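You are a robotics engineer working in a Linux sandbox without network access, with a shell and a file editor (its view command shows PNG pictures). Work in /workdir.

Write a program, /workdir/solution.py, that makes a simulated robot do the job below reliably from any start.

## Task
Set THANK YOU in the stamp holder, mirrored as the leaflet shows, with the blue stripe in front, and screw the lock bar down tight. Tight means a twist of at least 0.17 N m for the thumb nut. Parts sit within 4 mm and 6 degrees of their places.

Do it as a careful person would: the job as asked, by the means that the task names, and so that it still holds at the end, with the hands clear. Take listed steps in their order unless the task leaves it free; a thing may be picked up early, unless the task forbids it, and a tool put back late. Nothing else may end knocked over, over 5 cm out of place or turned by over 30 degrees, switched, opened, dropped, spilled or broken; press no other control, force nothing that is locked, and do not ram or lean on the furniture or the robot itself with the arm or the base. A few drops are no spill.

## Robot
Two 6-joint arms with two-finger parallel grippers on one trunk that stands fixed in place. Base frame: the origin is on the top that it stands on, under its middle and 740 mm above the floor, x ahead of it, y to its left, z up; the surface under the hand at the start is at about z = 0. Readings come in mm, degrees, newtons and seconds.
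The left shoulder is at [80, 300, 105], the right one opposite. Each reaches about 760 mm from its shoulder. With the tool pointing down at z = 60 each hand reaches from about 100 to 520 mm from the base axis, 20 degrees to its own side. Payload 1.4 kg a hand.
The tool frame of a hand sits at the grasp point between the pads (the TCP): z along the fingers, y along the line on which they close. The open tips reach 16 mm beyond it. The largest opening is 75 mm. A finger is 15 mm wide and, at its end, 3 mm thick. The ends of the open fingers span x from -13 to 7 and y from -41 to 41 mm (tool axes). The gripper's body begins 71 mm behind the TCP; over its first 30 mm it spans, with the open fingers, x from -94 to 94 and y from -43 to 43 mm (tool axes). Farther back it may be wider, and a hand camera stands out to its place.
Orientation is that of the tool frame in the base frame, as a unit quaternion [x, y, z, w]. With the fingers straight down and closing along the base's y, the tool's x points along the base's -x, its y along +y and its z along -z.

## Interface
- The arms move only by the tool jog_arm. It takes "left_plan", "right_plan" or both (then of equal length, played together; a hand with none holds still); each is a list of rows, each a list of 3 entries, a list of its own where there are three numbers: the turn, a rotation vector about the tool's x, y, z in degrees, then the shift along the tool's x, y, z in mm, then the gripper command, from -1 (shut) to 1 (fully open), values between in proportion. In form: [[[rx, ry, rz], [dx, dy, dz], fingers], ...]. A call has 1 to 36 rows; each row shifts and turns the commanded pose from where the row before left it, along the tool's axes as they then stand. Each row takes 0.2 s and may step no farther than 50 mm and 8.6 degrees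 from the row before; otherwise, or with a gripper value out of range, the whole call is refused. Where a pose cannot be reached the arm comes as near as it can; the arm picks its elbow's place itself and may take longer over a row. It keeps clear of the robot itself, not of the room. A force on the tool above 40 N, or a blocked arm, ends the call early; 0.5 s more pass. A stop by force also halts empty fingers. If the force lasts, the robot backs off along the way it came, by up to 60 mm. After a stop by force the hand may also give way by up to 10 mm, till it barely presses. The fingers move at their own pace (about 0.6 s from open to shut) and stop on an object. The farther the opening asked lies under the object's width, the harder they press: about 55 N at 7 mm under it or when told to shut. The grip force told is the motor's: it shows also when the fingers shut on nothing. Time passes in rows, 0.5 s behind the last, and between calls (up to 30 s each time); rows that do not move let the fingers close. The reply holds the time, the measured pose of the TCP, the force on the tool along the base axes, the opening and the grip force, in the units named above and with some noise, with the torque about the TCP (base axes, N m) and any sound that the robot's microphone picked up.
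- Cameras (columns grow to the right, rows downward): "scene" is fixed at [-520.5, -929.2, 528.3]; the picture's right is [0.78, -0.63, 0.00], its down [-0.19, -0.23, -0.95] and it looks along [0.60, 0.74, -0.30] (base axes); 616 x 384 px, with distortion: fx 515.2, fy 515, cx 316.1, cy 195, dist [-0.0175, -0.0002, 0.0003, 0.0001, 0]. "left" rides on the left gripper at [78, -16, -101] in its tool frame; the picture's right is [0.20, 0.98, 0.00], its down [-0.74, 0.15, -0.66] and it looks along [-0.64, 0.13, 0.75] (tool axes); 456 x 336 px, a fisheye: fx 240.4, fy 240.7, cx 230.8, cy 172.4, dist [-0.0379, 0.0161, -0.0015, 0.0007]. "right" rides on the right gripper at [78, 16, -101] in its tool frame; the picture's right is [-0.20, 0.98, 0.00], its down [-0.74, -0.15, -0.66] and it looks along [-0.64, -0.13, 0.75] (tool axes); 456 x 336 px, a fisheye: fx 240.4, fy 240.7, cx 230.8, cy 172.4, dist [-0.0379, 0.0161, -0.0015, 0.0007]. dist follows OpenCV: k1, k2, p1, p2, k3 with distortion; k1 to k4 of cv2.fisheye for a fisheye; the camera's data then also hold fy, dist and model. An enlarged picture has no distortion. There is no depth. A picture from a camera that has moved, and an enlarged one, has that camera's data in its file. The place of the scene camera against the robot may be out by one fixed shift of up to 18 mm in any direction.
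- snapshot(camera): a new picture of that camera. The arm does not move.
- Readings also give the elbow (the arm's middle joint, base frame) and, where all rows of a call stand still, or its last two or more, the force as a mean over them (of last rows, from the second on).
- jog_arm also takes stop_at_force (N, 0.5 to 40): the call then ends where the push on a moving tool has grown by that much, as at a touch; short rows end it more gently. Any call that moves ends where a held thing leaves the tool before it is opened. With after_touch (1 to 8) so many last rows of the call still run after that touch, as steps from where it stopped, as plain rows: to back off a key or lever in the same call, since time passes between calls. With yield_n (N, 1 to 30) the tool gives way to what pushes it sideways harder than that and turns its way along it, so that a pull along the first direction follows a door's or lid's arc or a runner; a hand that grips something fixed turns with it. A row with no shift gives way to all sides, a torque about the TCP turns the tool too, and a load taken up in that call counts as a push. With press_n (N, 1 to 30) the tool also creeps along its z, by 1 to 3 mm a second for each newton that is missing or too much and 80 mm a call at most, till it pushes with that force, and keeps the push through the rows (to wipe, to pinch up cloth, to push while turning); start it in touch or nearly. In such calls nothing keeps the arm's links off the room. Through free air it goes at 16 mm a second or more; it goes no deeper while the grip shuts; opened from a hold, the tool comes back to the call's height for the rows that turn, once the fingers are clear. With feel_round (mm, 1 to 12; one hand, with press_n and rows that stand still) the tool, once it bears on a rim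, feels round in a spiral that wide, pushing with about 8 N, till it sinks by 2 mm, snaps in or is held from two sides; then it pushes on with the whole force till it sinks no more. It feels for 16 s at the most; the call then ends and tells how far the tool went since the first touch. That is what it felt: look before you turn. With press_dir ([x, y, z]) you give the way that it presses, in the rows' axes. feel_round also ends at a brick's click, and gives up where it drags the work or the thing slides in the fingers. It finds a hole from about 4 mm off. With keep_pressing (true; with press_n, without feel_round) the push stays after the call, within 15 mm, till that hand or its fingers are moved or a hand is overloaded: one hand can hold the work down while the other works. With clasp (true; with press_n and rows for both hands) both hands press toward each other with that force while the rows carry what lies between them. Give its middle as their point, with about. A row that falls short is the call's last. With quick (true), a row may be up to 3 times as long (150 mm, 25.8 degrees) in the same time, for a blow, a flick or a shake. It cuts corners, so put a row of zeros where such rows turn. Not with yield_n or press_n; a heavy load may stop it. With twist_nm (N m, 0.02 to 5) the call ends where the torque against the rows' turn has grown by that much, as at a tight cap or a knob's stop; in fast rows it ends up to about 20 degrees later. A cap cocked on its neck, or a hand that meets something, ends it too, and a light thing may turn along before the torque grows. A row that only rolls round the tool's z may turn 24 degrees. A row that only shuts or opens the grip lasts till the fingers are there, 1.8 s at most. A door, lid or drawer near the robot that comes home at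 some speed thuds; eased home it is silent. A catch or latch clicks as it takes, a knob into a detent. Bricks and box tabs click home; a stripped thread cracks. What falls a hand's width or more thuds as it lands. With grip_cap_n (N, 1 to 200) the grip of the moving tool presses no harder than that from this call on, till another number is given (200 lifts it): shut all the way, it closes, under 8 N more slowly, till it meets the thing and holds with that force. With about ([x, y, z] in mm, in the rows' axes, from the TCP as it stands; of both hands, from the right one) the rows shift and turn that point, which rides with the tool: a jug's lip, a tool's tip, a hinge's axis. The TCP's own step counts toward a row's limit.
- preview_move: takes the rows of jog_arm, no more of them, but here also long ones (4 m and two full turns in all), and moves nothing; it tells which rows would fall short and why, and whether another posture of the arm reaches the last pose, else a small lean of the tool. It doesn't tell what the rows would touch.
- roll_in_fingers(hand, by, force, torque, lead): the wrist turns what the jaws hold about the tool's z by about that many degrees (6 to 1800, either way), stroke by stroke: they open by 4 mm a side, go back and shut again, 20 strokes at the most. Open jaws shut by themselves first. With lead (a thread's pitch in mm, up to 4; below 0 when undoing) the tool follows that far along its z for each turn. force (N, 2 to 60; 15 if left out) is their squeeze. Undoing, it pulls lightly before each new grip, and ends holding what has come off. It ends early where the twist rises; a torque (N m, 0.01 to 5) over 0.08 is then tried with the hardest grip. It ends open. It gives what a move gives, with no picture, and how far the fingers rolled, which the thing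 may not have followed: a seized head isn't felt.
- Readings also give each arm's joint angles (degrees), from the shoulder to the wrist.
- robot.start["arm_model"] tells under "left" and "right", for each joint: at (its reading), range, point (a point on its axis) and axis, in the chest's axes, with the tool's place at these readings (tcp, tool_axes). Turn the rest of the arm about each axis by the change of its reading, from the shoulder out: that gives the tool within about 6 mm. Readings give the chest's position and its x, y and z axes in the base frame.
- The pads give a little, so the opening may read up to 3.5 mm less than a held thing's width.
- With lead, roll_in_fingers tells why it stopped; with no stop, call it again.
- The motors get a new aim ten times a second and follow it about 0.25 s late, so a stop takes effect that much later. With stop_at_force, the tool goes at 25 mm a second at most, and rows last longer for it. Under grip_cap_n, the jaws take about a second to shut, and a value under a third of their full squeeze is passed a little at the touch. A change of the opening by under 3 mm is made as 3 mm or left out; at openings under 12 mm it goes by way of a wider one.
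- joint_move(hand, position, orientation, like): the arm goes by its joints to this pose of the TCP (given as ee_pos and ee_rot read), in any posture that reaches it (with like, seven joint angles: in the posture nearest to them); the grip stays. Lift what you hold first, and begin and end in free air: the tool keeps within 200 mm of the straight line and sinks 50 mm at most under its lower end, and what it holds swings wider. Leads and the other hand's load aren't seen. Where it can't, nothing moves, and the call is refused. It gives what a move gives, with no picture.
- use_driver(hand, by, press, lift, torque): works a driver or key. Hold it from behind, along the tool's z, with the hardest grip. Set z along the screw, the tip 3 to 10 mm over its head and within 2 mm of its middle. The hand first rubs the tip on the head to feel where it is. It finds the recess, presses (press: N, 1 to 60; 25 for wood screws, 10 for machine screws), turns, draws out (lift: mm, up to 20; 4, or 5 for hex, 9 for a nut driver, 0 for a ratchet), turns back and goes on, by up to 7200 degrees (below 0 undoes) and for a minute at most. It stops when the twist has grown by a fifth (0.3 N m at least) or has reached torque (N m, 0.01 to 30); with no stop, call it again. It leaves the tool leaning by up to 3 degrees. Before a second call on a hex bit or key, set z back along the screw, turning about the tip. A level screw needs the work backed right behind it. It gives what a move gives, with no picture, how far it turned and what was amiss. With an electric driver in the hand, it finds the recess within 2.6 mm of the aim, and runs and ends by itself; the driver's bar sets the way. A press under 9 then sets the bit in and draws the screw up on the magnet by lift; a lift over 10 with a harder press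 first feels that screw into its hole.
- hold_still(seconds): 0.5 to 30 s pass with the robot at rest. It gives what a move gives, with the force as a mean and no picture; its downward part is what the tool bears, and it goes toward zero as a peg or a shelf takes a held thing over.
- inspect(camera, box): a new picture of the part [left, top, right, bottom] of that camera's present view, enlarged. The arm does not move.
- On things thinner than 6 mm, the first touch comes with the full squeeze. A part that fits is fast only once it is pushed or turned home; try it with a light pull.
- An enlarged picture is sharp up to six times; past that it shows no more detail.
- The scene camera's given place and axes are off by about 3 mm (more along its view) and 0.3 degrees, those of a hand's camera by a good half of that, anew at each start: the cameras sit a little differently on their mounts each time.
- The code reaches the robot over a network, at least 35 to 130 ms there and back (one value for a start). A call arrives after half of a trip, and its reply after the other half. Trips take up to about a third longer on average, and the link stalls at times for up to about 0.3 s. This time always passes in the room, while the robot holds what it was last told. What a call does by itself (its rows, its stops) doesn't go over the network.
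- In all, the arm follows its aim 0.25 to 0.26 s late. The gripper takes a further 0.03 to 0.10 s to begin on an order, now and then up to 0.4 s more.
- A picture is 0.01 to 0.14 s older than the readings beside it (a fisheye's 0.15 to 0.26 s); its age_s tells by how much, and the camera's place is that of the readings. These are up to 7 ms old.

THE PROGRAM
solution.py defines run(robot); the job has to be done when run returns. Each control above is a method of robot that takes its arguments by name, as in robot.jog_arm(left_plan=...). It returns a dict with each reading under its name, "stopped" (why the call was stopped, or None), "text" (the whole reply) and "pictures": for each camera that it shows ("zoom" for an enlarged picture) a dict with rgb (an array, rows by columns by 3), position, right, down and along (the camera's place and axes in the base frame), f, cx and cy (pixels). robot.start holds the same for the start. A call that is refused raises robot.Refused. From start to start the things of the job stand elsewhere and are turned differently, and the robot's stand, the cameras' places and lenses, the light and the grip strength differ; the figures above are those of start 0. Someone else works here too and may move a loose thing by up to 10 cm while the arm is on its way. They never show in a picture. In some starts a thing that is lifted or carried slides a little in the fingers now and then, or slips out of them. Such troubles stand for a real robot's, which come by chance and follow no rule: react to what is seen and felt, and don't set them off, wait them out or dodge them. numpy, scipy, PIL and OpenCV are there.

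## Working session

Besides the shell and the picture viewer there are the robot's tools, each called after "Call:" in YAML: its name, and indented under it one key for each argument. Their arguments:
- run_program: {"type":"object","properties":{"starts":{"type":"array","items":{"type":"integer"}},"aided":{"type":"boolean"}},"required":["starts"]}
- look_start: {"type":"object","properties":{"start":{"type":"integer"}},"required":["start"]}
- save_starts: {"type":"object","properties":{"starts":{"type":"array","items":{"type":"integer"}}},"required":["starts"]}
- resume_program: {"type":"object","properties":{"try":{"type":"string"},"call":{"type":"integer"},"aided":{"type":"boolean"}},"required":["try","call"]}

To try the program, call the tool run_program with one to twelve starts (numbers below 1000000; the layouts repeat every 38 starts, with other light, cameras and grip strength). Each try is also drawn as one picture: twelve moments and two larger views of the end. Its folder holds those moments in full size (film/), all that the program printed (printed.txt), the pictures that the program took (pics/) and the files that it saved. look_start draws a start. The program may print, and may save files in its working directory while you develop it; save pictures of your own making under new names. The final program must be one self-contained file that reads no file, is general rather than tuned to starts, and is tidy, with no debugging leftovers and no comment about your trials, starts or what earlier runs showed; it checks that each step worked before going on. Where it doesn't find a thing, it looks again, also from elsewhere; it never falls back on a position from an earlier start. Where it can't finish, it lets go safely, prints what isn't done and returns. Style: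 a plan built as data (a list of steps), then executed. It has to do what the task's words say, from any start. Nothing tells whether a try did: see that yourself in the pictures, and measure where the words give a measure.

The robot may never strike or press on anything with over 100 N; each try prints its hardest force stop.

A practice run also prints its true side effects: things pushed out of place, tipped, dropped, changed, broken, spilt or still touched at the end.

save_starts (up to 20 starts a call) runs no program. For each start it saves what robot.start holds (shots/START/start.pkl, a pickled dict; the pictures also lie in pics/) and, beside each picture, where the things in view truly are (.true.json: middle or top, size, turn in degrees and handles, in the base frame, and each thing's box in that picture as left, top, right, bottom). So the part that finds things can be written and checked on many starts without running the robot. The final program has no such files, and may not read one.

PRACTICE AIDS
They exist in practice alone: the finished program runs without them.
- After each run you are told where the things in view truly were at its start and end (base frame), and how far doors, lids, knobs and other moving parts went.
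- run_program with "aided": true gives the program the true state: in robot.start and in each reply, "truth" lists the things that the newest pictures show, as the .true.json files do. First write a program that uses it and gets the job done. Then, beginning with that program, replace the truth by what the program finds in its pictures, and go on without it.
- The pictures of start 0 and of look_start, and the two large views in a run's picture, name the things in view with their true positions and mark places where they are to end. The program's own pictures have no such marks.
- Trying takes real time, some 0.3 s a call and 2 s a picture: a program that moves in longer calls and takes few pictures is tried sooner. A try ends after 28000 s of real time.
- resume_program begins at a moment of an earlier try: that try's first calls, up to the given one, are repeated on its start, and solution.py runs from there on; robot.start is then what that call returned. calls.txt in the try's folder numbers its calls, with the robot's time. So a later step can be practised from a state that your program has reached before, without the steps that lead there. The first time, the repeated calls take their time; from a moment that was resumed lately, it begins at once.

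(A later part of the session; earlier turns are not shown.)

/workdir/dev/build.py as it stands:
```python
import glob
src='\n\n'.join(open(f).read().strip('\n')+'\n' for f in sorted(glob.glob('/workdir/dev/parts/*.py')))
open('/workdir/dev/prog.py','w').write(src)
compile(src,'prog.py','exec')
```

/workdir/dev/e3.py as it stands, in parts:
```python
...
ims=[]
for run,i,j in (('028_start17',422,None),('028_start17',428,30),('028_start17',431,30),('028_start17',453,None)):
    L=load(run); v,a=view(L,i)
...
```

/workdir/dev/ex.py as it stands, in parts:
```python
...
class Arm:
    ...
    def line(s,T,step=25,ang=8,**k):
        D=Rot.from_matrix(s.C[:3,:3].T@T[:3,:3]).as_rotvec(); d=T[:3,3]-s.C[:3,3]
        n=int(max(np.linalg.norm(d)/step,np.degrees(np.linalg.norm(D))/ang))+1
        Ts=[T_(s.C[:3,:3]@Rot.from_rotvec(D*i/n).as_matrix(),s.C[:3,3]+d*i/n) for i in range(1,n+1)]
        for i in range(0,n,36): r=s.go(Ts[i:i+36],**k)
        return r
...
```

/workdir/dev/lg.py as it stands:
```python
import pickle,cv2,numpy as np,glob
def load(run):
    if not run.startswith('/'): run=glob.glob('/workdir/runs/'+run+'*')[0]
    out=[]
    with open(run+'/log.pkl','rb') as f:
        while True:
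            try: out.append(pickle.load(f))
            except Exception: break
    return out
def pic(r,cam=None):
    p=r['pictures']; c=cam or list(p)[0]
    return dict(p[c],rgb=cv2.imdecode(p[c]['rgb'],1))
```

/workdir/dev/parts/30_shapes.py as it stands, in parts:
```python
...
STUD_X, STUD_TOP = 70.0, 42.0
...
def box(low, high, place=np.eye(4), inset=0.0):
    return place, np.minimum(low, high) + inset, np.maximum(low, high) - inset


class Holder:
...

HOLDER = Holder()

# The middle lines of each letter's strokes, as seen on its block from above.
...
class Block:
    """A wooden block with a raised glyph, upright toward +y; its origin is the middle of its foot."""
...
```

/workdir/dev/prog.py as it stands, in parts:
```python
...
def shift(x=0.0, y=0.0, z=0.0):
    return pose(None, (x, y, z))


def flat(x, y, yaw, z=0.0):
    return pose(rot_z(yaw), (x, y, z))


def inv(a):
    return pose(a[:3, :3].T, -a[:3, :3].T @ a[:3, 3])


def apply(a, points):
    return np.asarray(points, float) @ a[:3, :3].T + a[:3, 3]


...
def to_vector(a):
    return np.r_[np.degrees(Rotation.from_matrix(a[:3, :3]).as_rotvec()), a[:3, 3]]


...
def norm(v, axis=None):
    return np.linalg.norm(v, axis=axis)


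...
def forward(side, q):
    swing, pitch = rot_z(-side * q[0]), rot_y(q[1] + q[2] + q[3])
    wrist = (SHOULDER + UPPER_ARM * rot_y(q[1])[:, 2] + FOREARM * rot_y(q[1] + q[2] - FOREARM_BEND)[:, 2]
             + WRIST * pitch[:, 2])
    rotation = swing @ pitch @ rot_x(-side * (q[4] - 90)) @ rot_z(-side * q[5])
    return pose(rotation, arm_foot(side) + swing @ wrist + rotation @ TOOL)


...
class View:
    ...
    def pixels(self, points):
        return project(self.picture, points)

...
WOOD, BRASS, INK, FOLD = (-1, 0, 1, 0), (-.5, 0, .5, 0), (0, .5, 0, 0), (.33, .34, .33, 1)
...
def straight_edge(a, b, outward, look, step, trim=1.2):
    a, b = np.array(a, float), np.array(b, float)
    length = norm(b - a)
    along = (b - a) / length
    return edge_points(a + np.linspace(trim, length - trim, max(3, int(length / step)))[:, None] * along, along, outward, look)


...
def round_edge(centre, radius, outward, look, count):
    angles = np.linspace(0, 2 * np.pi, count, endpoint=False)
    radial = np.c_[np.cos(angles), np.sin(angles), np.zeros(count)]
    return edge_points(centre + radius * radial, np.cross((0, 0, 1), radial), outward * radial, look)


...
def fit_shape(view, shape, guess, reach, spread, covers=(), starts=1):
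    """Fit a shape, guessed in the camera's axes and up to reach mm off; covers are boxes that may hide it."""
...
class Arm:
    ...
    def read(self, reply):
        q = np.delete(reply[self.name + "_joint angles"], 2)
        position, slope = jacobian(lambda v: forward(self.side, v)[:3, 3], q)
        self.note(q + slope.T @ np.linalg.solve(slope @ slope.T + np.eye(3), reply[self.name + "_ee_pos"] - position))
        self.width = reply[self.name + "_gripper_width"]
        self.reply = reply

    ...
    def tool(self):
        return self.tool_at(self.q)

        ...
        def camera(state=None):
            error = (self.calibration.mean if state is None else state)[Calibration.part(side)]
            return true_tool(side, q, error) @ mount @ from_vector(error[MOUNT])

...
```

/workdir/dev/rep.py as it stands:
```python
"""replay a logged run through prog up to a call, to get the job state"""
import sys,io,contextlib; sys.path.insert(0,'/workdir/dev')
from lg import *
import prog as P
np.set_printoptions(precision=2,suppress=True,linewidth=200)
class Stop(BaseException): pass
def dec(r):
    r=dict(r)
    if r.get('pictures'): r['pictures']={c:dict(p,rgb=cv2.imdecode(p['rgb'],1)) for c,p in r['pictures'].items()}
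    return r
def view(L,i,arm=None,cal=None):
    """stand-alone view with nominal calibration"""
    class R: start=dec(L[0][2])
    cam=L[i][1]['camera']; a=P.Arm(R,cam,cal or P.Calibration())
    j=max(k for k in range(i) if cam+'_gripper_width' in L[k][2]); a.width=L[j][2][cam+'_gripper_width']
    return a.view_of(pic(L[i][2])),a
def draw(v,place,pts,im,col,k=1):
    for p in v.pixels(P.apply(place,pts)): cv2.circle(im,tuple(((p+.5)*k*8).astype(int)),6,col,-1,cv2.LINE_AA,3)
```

Call:
run_program:
  starts: [21]

```text
start 21: the program ran to its end; ended at 74 s after 516 calls; force stops 0; side effects: none; picture: runs/029_start21/film.png
truly, at the start (base frame, mm): stamp holder middle [286.0, -40.0, 21.0], turned -90.0 degrees; letter t block middle [431.0, 91.0, 17.0], turned -140.0 degrees; letter h block middle [171.0, -64.0, 17.0], turned -17.0 degrees; letter a block middle [324.0, 99.0, 17.0], turned 23.0 degrees; letter n block middle [360.0, -9.0, 17.0], turned 179.0 degrees; letter k block middle [55.0, 154.0, 17.0], turned -73.0 degrees; heart block middle [173.0, -137.0, 17.0], turned 44.0 degrees; letter y block middle [102.0, -41.0, 17.0], turned -139.0 degrees; letter o block middle [177.0, 80.0, 17.0], turned 22.0 degrees; letter u block middle [184.0, -201.0, 17.0], turned -99.0 degrees; heart block middle [178.0, 8.0, 17.0], turned 0.0 degrees; lock bar middle [429.0, -76.0, 6.0], turned -70.0 degrees; thumb nut middle [248.0, 102.0, 7.0], turned 164.0 degrees; thumb nut middle [127.0, -126.0, 7.0], turned -83.0 degrees; lantern post middle [385.0, -433.0, 80.0], turned 90.0 degrees; letter e block middle [275.0, -295.0, 17.0], turned -87.0 degrees
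truly, at the end (base frame, mm): stamp holder middle [286.0, -40.0, 21.0], turned -90.0 degrees; letter t block middle [431.0, 91.0, 17.0], turned -140.0 degrees; letter h block middle [171.0, -64.0, 17.0], turned -17.0 degrees; letter a block middle [324.0, 99.0, 17.0], turned 23.0 degrees; letter n block middle [360.0, -9.0, 17.0], turned 179.0 degrees; letter k block middle [55.0, 154.0, 17.0], turned -73.0 degrees; heart block middle [173.0, -137.0, 17.0], turned 44.0 degrees; letter y block middle [102.0, -41.0, 17.0], turned -139.0 degrees; letter o block middle [177.0, 80.0, 17.0], turned 22.0 degrees; letter u block middle [184.0, -201.0, 17.0], turned -99.0 degrees; heart block middle [178.0, 8.0, 17.0], turned 0.0 degrees; lock bar middle [429.0, -76.0, 6.0], turned -70.0 degrees; thumb nut middle [248.0, 102.0, 7.0], turned 164.0 degrees; thumb nut middle [127.0, -126.0, 7.0], turned -83.0 degrees; doily panel middle [235.0, -461.0, 59.0], turned 0.0 degrees; doily panel middle [235.0, -499.0, 59.0], turned 0.0 degrees
truly, parts that move: pink mailer right lid wing turns from 90 (shut) to 0 (open) degrees: 0 at the start, 0 to 0 on the way, 0 at the end
ok
```

```bash
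cd /workdir/dev; python - <<'E'
import pickle,re,collections,numpy as np
D=pickle.load(open('../runs/029_start21/body.pkl','rb'))
print(len(D))
k=0
for s,qs,t in D:
    if 'meet' in t and k<3: print(t[:900]); print(); k+=1
print(collections.Counter(tuple(sorted(set(re.findall(r'would meet [a-z\' ]+',t)))) for s,q,t in D))
print([t for s,q,t in D if 'meet' not in t][0])
E
```

```text
506
left hand would fall short: row 36 (row 36: the arm would meet the robot's body; short by 5.0 mm and 2.0 degrees; no clear posture reaches the last pose from here; it does with the tool turned by [-1.0, 15.0, 0.0] degrees about the base axes)

left hand would fall short: row 32, 33, 34, 35, 36 (row 32: the arm would meet the robot's body; short by 8.0 mm and 3.0 degrees; no clear posture reaches the last pose from here; it does with the tool turned by [7.0, -13.0, 0.0] degrees about the base axes)

left hand would fall short: row 27, 28, 29, 30, 31, 32, 33, 34, 35, 36 (row 27: the arm would meet the robot's body; short by 8.0 mm and 2.0 degrees; another posture of the arm reaches the last pose)

Counter({(): 352, ("would meet the robot's body",): 145, ('would meet the other arm',): 9})
every row is in reach
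```

```bash
cd /workdir/dev; cat > e4.py <<'E'
import pickle,re,numpy as np, prog as P
from scipy.optimize import least_squares
np.set_printoptions(precision=1,suppress=True,linewidth=200)
D=pickle.load(open('../runs/029_start21/body.pkl','rb'))
T=[];Y=[];S=[];K=[]
for s,qs,t in D:
    m=re.search(r'fall short: row ([\d, ]+)',t); bad=[int(v)-1 for v in m.group(1).replace(',',' ').split()] if m else []
    if bad:
        i=bad[0]; use=[(i,1),(bad[-1],1)]+([(i-2,0)] if i>1 else [])+([(i-5,0)] if i>4 else [])
    else: use=[(35,0),(30,0)]
    for i,y in use:
        t_=P.forward(s,qs[i]); M=np.diag([1,s,1,1.]); T.append(M@t_@M); Y.append(y); K.append('other' in t)
T=np.array(T);Y=np.array(Y);K=np.array(K)
def gap(x,T=T):
    sp=x[5:].reshape(-1,4); c=np.einsum('nij,kj->nki',T[:,:3,:3],sp[:,:3])+T[:,None,:3,3]
    a=np.hypot(c[...,0]-x[0],c[...,1])-sp[:,3]
    b=np.hypot(c[...,0]-x[1],abs(c[...,1])-x[2])-sp[:,3]-x[3]
    return np.concatenate([a,b],1)
x0=np.r_[0,60,300,0,0, 78,-16,-101,70, -90,0,-90,70, 0,0,0,60, -44,0,-166,80, 0,30,-90,70,0,-30,-90,70]
best=None; rng=np.random.default_rng(0)
for k in range(6):
    x=x0+rng.normal(size=len(x0))*8*(k>0)
    for w in (12,6,3):
        f=lambda x:np.r_[np.logaddexp(0,(2*Y-1)*(-np.log(np.exp(-gap(x)/w).sum(1))*w)/w)**.5,(x-x0)/60]
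        r=least_squares(f,x,max_nfev=60); x=r.x
    if best is None or r.cost<best.cost: best=r
x=best.x; g=gap(x); m=g.min(1)
print(best.cost,x[:5]); print(x[5:].reshape(-1,4)); print('fail gaps',np.sort(m[Y==1])[-12:]); print('ok gaps',np.sort(m[Y==0])[:12])
print(np.bincount(g.argmin(1)[Y==1],minlength=12), np.bincount(g.argmin(1)[(Y==1)&K],minlength=12))
E
python e4.py
```

```text
216.27244990208612 [-35.   54.7 294.8  12.4  -0. ]
[[  79.1  -24.9 -167.4   43.7]
 [ -81.2  -21.8 -109.2   69.7]
 [  -5.6   21.4  102.3   66.6]
 [ -42.7  -74.4 -153.3   44.9]
 [ -51.4   15.5 -113.9   97.1]
 [  20.2  -47.7   -2.7   56.9]]
fail gaps [17.4 17.4 17.4 18.5 19.1 19.1 20.3 20.3 20.4 20.4 21.8 22.2]
ok gaps [-32.  -22.  -19.7 -18.5 -18.2 -16.7 -15.7 -15.7 -13.7 -12.9 -12.7 -12.1]
[30 40  4 20 63 21 24  5 17 15 38 31] [ 0  4  0  0  7  0  0  3  0  0 15  3]
```

```bash
cd /workdir/dev; cat > e5.py <<'E'
import pickle,re,numpy as np, prog as P, cv2
D=pickle.load(open('../runs/029_start21/body.pkl','rb'))
ims=[]
for side in (1,-1):
    im=np.full((900,560,3),255,np.uint8); px=lambda p:(int((p[0]+150)*1.1),int((450-p[1])*1.0))
    for c in((0,0),(60,300),(60,-300)): cv2.circle(im,px(c),30,(0,0,0),1)
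    ok=im.copy()
    for s,qs,t in D:
        if s!=side: continue
        m=re.search(r'fall short: row (\d+)',t); i=int(m.group(1))-1 if m else 35
        T=P.forward(s,qs[i]); I=im if m else ok
        tcp,cam,lev,wr=P.apply(T,[(0,0,0),(78,-16*s,-101),(-94,0,-85),(-44,0,-166)])
        cv2.line(I,px(cam),px(lev),(200,200,200),1); cv2.line(I,px(tcp),px(wr),(220,220,160),1)
        for p,c in((tcp,(0,0,0)),(cam,(0,0,255)),(lev,(255,0,0)),(wr,(0,160,0))): cv2.circle(I,px(p),2,c,-1)
    ims+=[im,ok]
cv2.imwrite('/tmp/a.png',np.hstack(ims))
E
python e5.py
```

```text
(no output)
```

View /tmp/a.png

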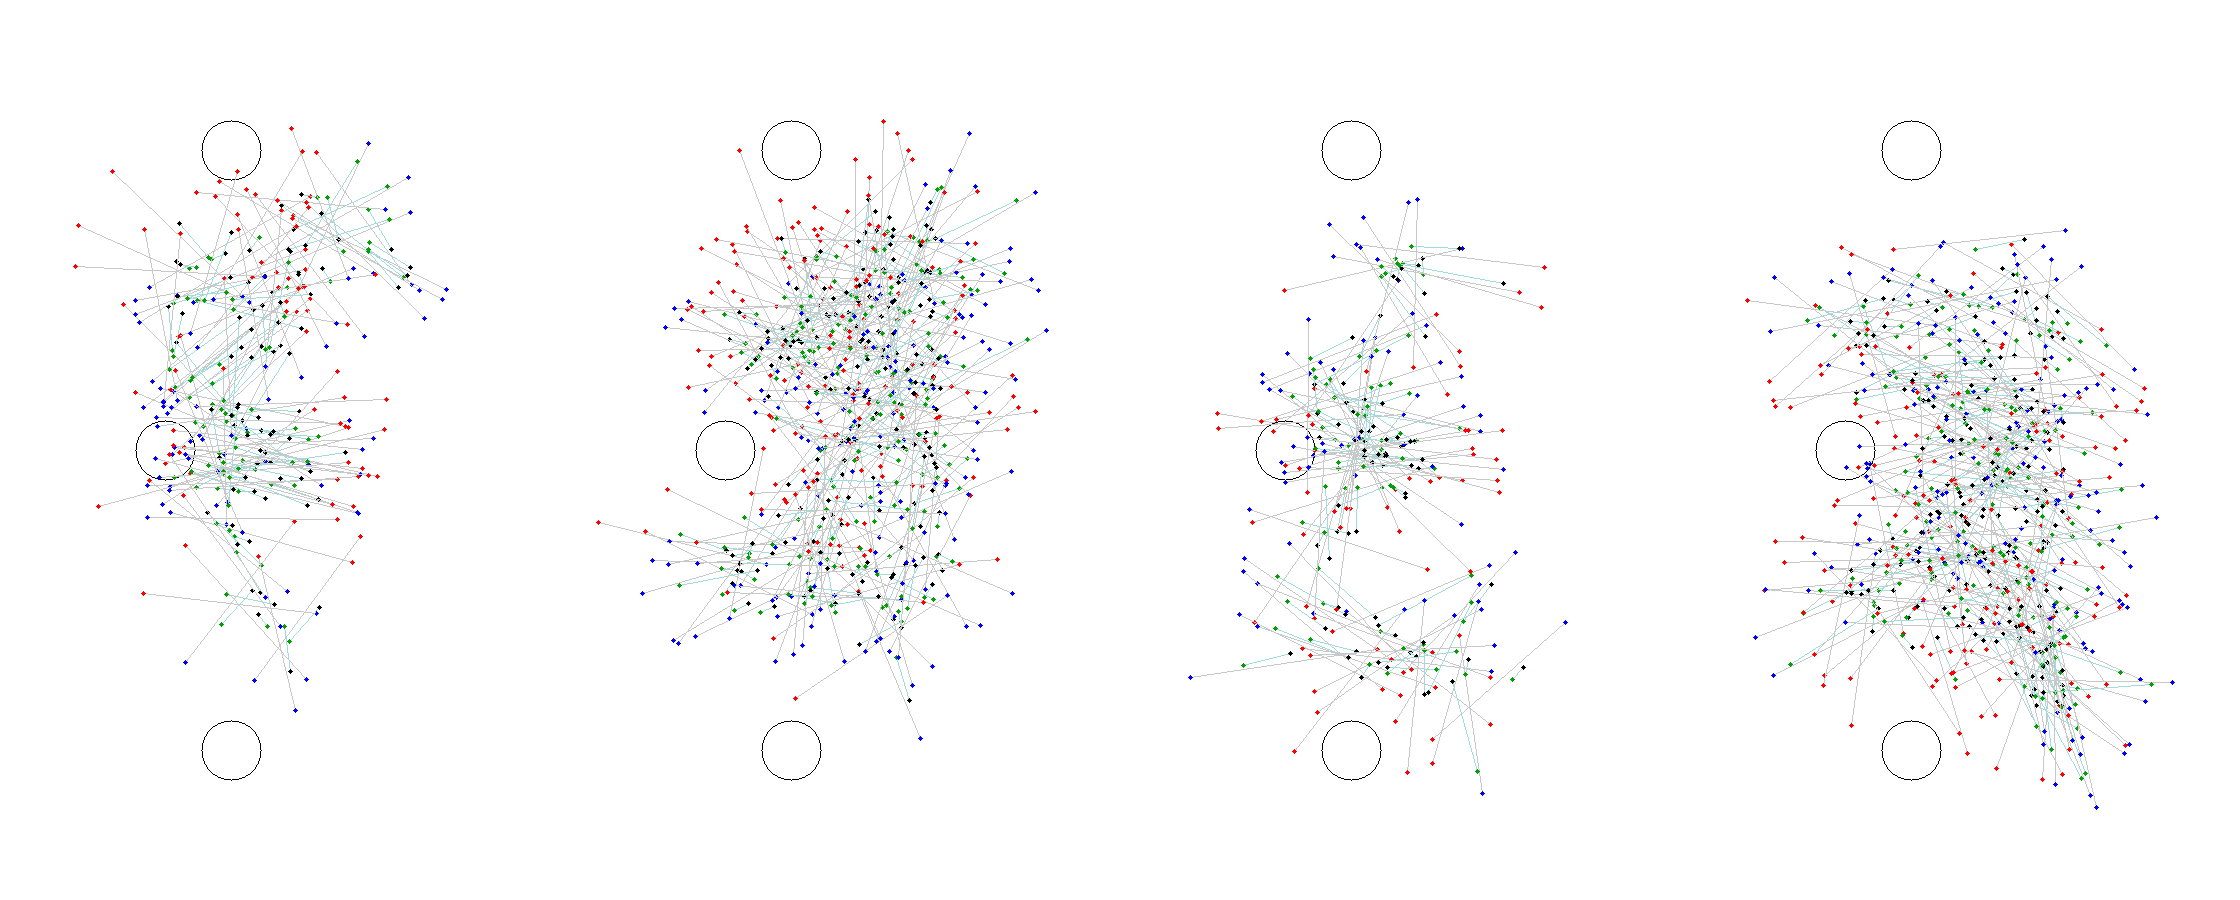

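```bash
cd /workdir; python - <<'E'
p='dev/parts/30_shapes.py'; s=open(p).read()
s=s.replace('''HOLDER = Holder()
''','''class Stud:
    """The part of a stud that stands out of the lock bar; its origin is the holder's."""
    rough, depth_error, turn_error = .15, .05, (5, 5, 5)
    radius, tip_radius, chamfer = 3.0, 2.2, 0.8

    def __init__(self, x):
        self.top = np.array([x, 0, STUD_TOP])

    def edges(self, eye):
        toward = (eye - self.top) * (1, 1, 0) / norm((eye - self.top)[:2])
        sides = [s * np.cross((0, 0, 1), toward) for s in (-1, 1)]
        shoulder = round_edge(self.top - (0, 0, self.chamfer), self.radius, 1, FOLD, 36)
        tip = round_edge(self.top, self.tip_radius, 1, FOLD, 36)
        return np.vstack([straight_edge(self.top + self.radius * side - (0, 0, 11), self.top + self.radius * side, side, FOLD, .5)
                          for side in sides] + [shoulder[abs(shoulder[:, 6:9] @ toward + .3) < .35], tip[tip[:, 6:9] @ toward < -.6]])


HOLDER = Holder()
''')
open(p,'w').write(s)
E
python dev/build.py; cd dev; cat > e6.py <<'E'
from rep import *
import re,glob
ims=[]
for run in ('028_start17','028_start4','028_start0','028_start2'):
    L=load(run); txt=open(glob.glob('/workdir/runs/'+run)[0]+'/out.txt').read()
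    for m in re.finditer(r'move nut (\w+) turn (\S+) lean (\S+).*last\n.*\n.*took.*\n *(\d+) ',txt):
        i=int(m.group(4)); v,a=view(L,i); v2,_=view(L,i+1)
        tr=[t for t in L[i+1][2]['truth'] if 'holder' in t['name']][0]; H=P.flat(*tr['centre'][:2],tr['yaw'])@P.shift(y=3.5)
        g=P.inv(v2.camera())@H
        fit=[P.box(P.Block.low,P.Block.high,P.shift(x,y,12),.3) for x in(-39,-19,1,21,41) for y in(-21.5,21.5)]
        s=P.fit_shape(v2,P.HOLDER,g,25,(5,5,5,15,15,15),[(g@p,l,h) for p,l,h in fit],starts=10)
        g=P.inv(v.camera())@v2.camera()@s.pose
        x=70*np.sign(P.apply(P.inv(g)@v.tool,(0,0,0))[0])
        nut=[P.box((-10,-10,-3),(10,10,11),v.tool@P.shift(-1.7))]
        st=P.Stud(x); s2=P.fit_shape(v,st,g,3,(.1,.1,.1,2,2,2),starts=3)
        print(run,i,'%.2f %.2f | %.2f %.2f'%(s.score,s.shown,s2.score,s2.shown),P.to_vector(P.inv(g)@s2.pose),np.sqrt(np.diag(s2.cov)))
        k=3; im=cv2.resize(v.picture['rgb'][...,::-1],None,fx=k,fy=k,interpolation=cv2.INTER_CUBIC)
        draw(v,g,st.edges(P.inv(g)[:3,3])[:,:3],im,(0,0,255),k); draw(v,s2.pose,st.edges(P.inv(s2.pose)[:3,3])[:,:3],im,(0,255,0),k)
        c=(v.pixels(P.apply(s2.pose,[x,0,38]))*k).astype(int); big=np.pad(im,((400,400),(400,400),(0,0)))
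        ims.append(big[c[1]+220:c[1]+580,c[0]+220:c[0]+580])
while len(ims)%5: ims.append(ims[0]*0)
cv2.imwrite('/tmp/a.png',np.vstack([np.hstack(ims[i:i+5]) for i in range(0,len(ims),5)]))
E
python e6.py
```

```text
028_start17 465 0.39 0.47 | 0.82 1.00 [ 0.01 -0.   -0.    1.8  -0.42  0.34] [ 7.13 20.56 78.1  15.03 95.18 28.2 ]
028_start17 554 0.48 0.46 | 0.87 1.00 [-0.03 -0.02 -0.   -2.8  -0.54  0.39] [ 6.5  13.66 54.81  8.29 66.94 16.88]
028_start17 584 0.48 0.43 | 0.79 1.00 [-0.    0.01  0.    0.21 -0.09  1.59] [ 12.41  16.63  88.71  10.16 108.53  19.72]
028_start4 450 0.41 0.55 | 0.71 1.00 [-0.02 -0.02  0.01 -4.23  2.87  6.22] [ 5.73 14.25 55.36  8.75 68.   17.8 ]
028_start4 520 0.47 0.34 | 0.81 1.00 [-0.01 -0.   -0.   -0.98  0.02  0.16] [ 7.07 20.71 74.69 15.2  91.1  28.26]
028_start4 596 0.47 0.34 | 0.85 1.00 [-0.01 -0.   -0.   -0.74  0.01  0.06] [ 6.71 19.48 73.37 14.46 89.12 26.79]
028_start0 650 0.38 0.39 | 0.66 1.00 [ 0.02 -0.01 -0.    0.99 -0.45  1.06] [  8.04  26.99 146.37  18.62 178.44  36.45]
028_start0 687 0.47 0.44 | 0.60 1.00 [-0.05  0.   -0.    0.81  0.59 -2.21] [  5.62  19.35 149.13  12.29 182.81  23.17]Traceback (most recent call last):
  File "/workdir/dev/e6.py", line 7, in <module>
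    i=int(m.group(4)); v,a=view(L,i); v2,_=view(L,i+1)
                           ~~~~^^^^^
  File "/workdir/dev/rep.py", line 14, in view
    cam=L[i][1]['camera']; a=P.Arm(R,cam,cal or P.Calibration())
        ~^^^
IndexError: list index out of range
```

View /tmp/a.png

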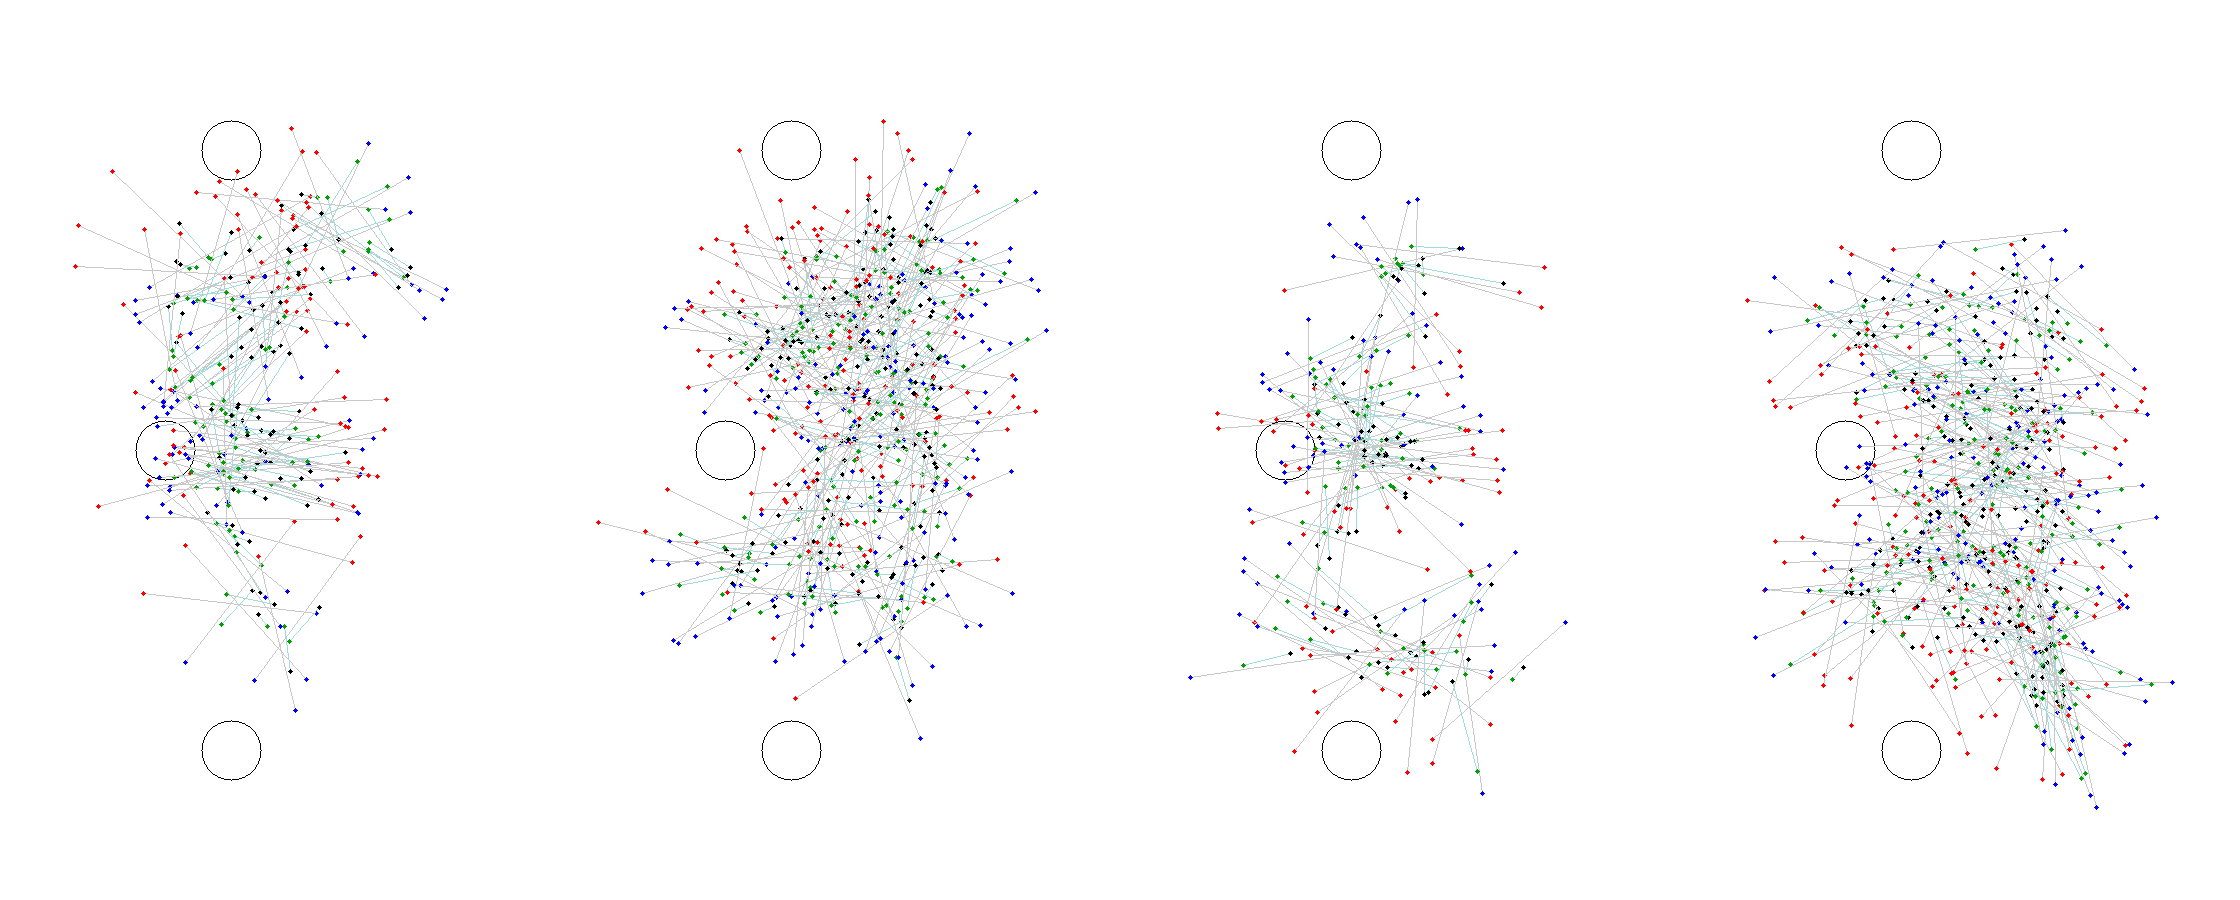

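```bash
cd /workdir/dev; sed -i "s#run=glob.glob('/workdir/runs/'+run+'\*')\[0\]#run='/workdir/runs/'+run#" lg.py; python e6.py | tail -3
```

```text
028_start0 650 0.38 0.39 | 0.66 1.00 [ 0.02 -0.01 -0.    0.99 -0.45  1.06] [  8.04  26.99 146.37  18.62 178.44  36.45]
028_start0 687 0.47 0.44 | 0.60 1.00 [-0.05  0.   -0.    0.81  0.59 -2.21] [  5.62  19.35 149.13  12.29 182.81  23.17]
028_start2 450 0.43 0.47 | 0.59 1.00 [-0.04  0.    0.   -0.52  1.15 -2.96] [  5.72  20.17 126.57  12.86 155.13  24.15]Traceback (most recent call last):
  File "/workdir/dev/e6.py", line 8, in <module>
    tr=[t for t in L[i+1][2]['truth'] if 'holder' in t['name']][0]; H=P.flat(*tr['centre'][:2],tr['yaw'])@P.shift(y=3.5)
       ~~~~~~~~~~~~~~~~~~~~~~~~~~~~~~~~~~~~~~~~~~~~~~~~~~~~~~~~^^^
IndexError: list index out of range
```

View /tmp/a.png

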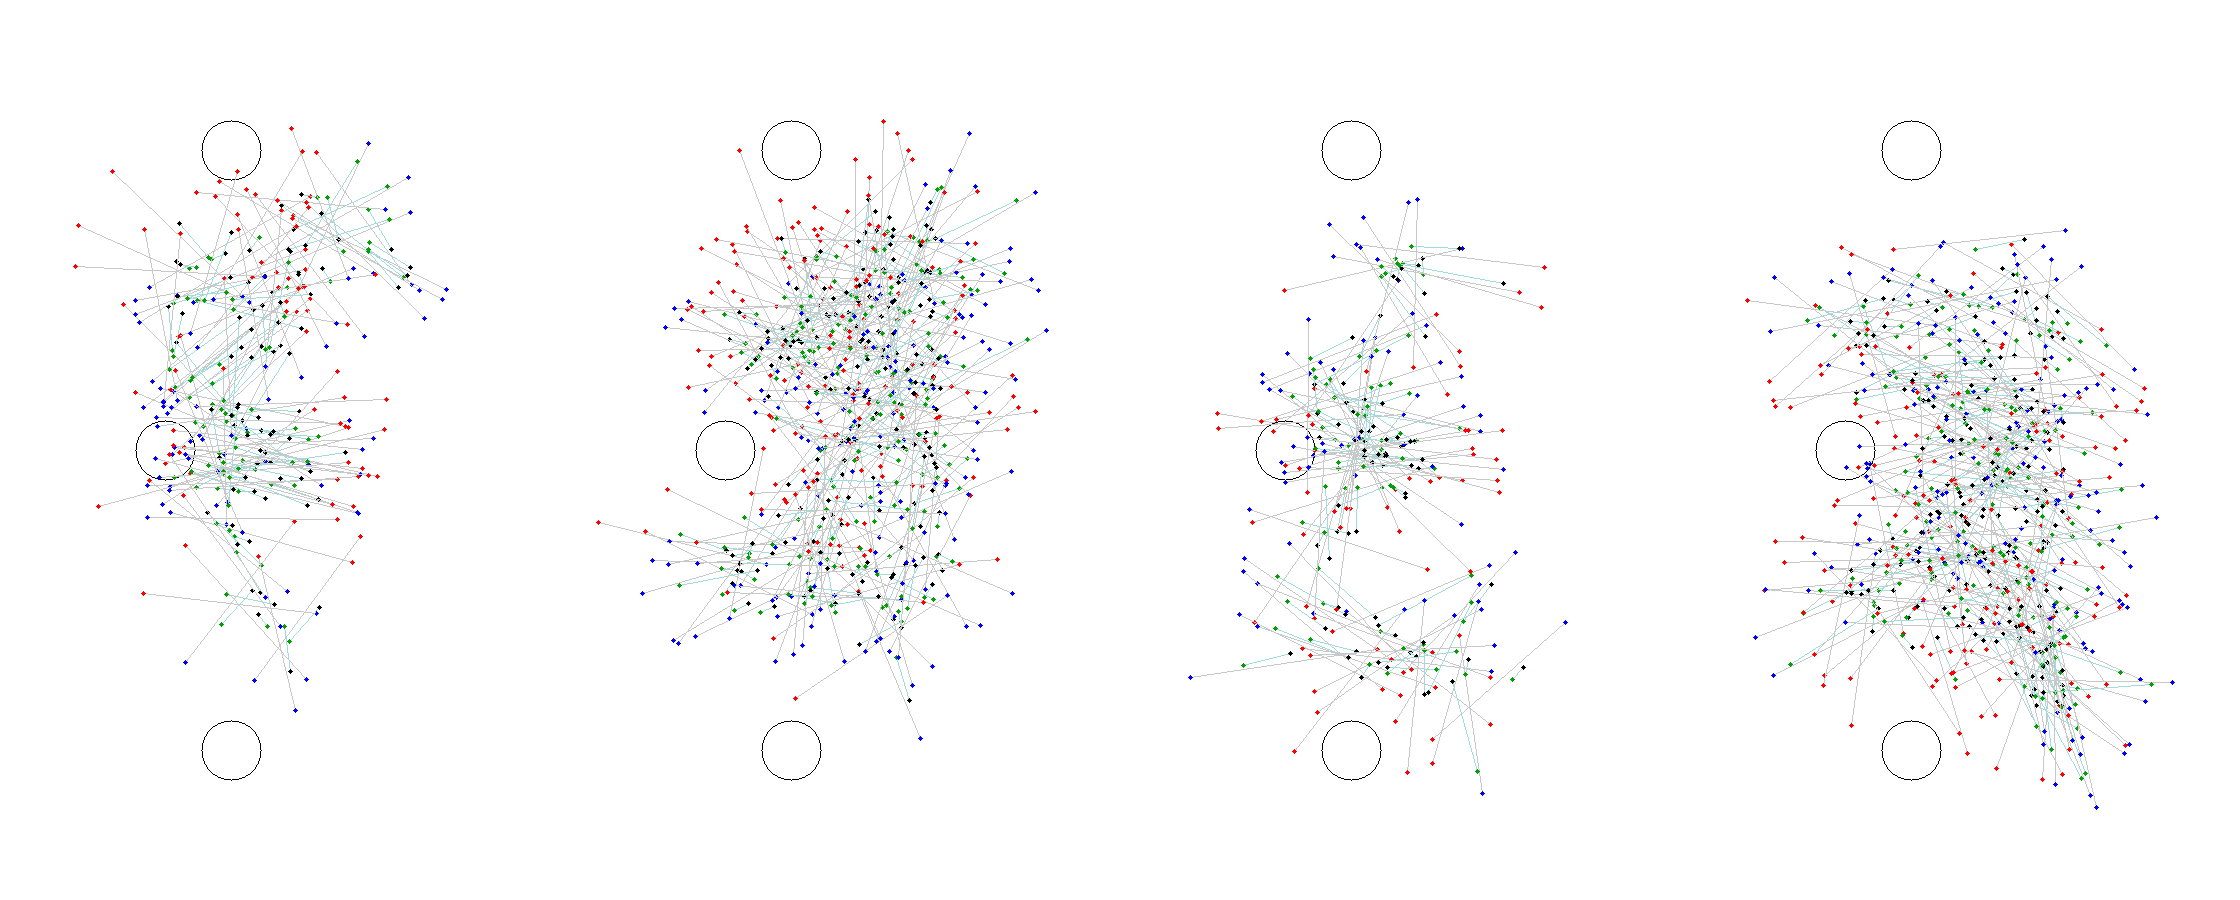

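```bash
cd /workdir/dev; sed -i "s/tr=\[t for t in L\[i+1\]\[2\]\['truth'\] if 'holder'/tr=[t for t in L[0][2]['truth'] if 'holder'/" e6.py; rm /tmp/a.png; python e6.py | tail -2; ls /tmp/a.png
```

```text
028_start2 450 0.43 0.47 | 0.59 1.00 [-0.04  0.    0.   -0.52  1.15 -2.96] [  5.72  20.17 126.57  12.86 155.13  24.15]
028_start2 488 0.43 0.42 | 0.43 1.00 [-0.02 -0.   -0.01  0.54  2.63  0.07] [  9.47  37.57 102.41  25.69 124.41  49.72]
/tmp/a.png
```

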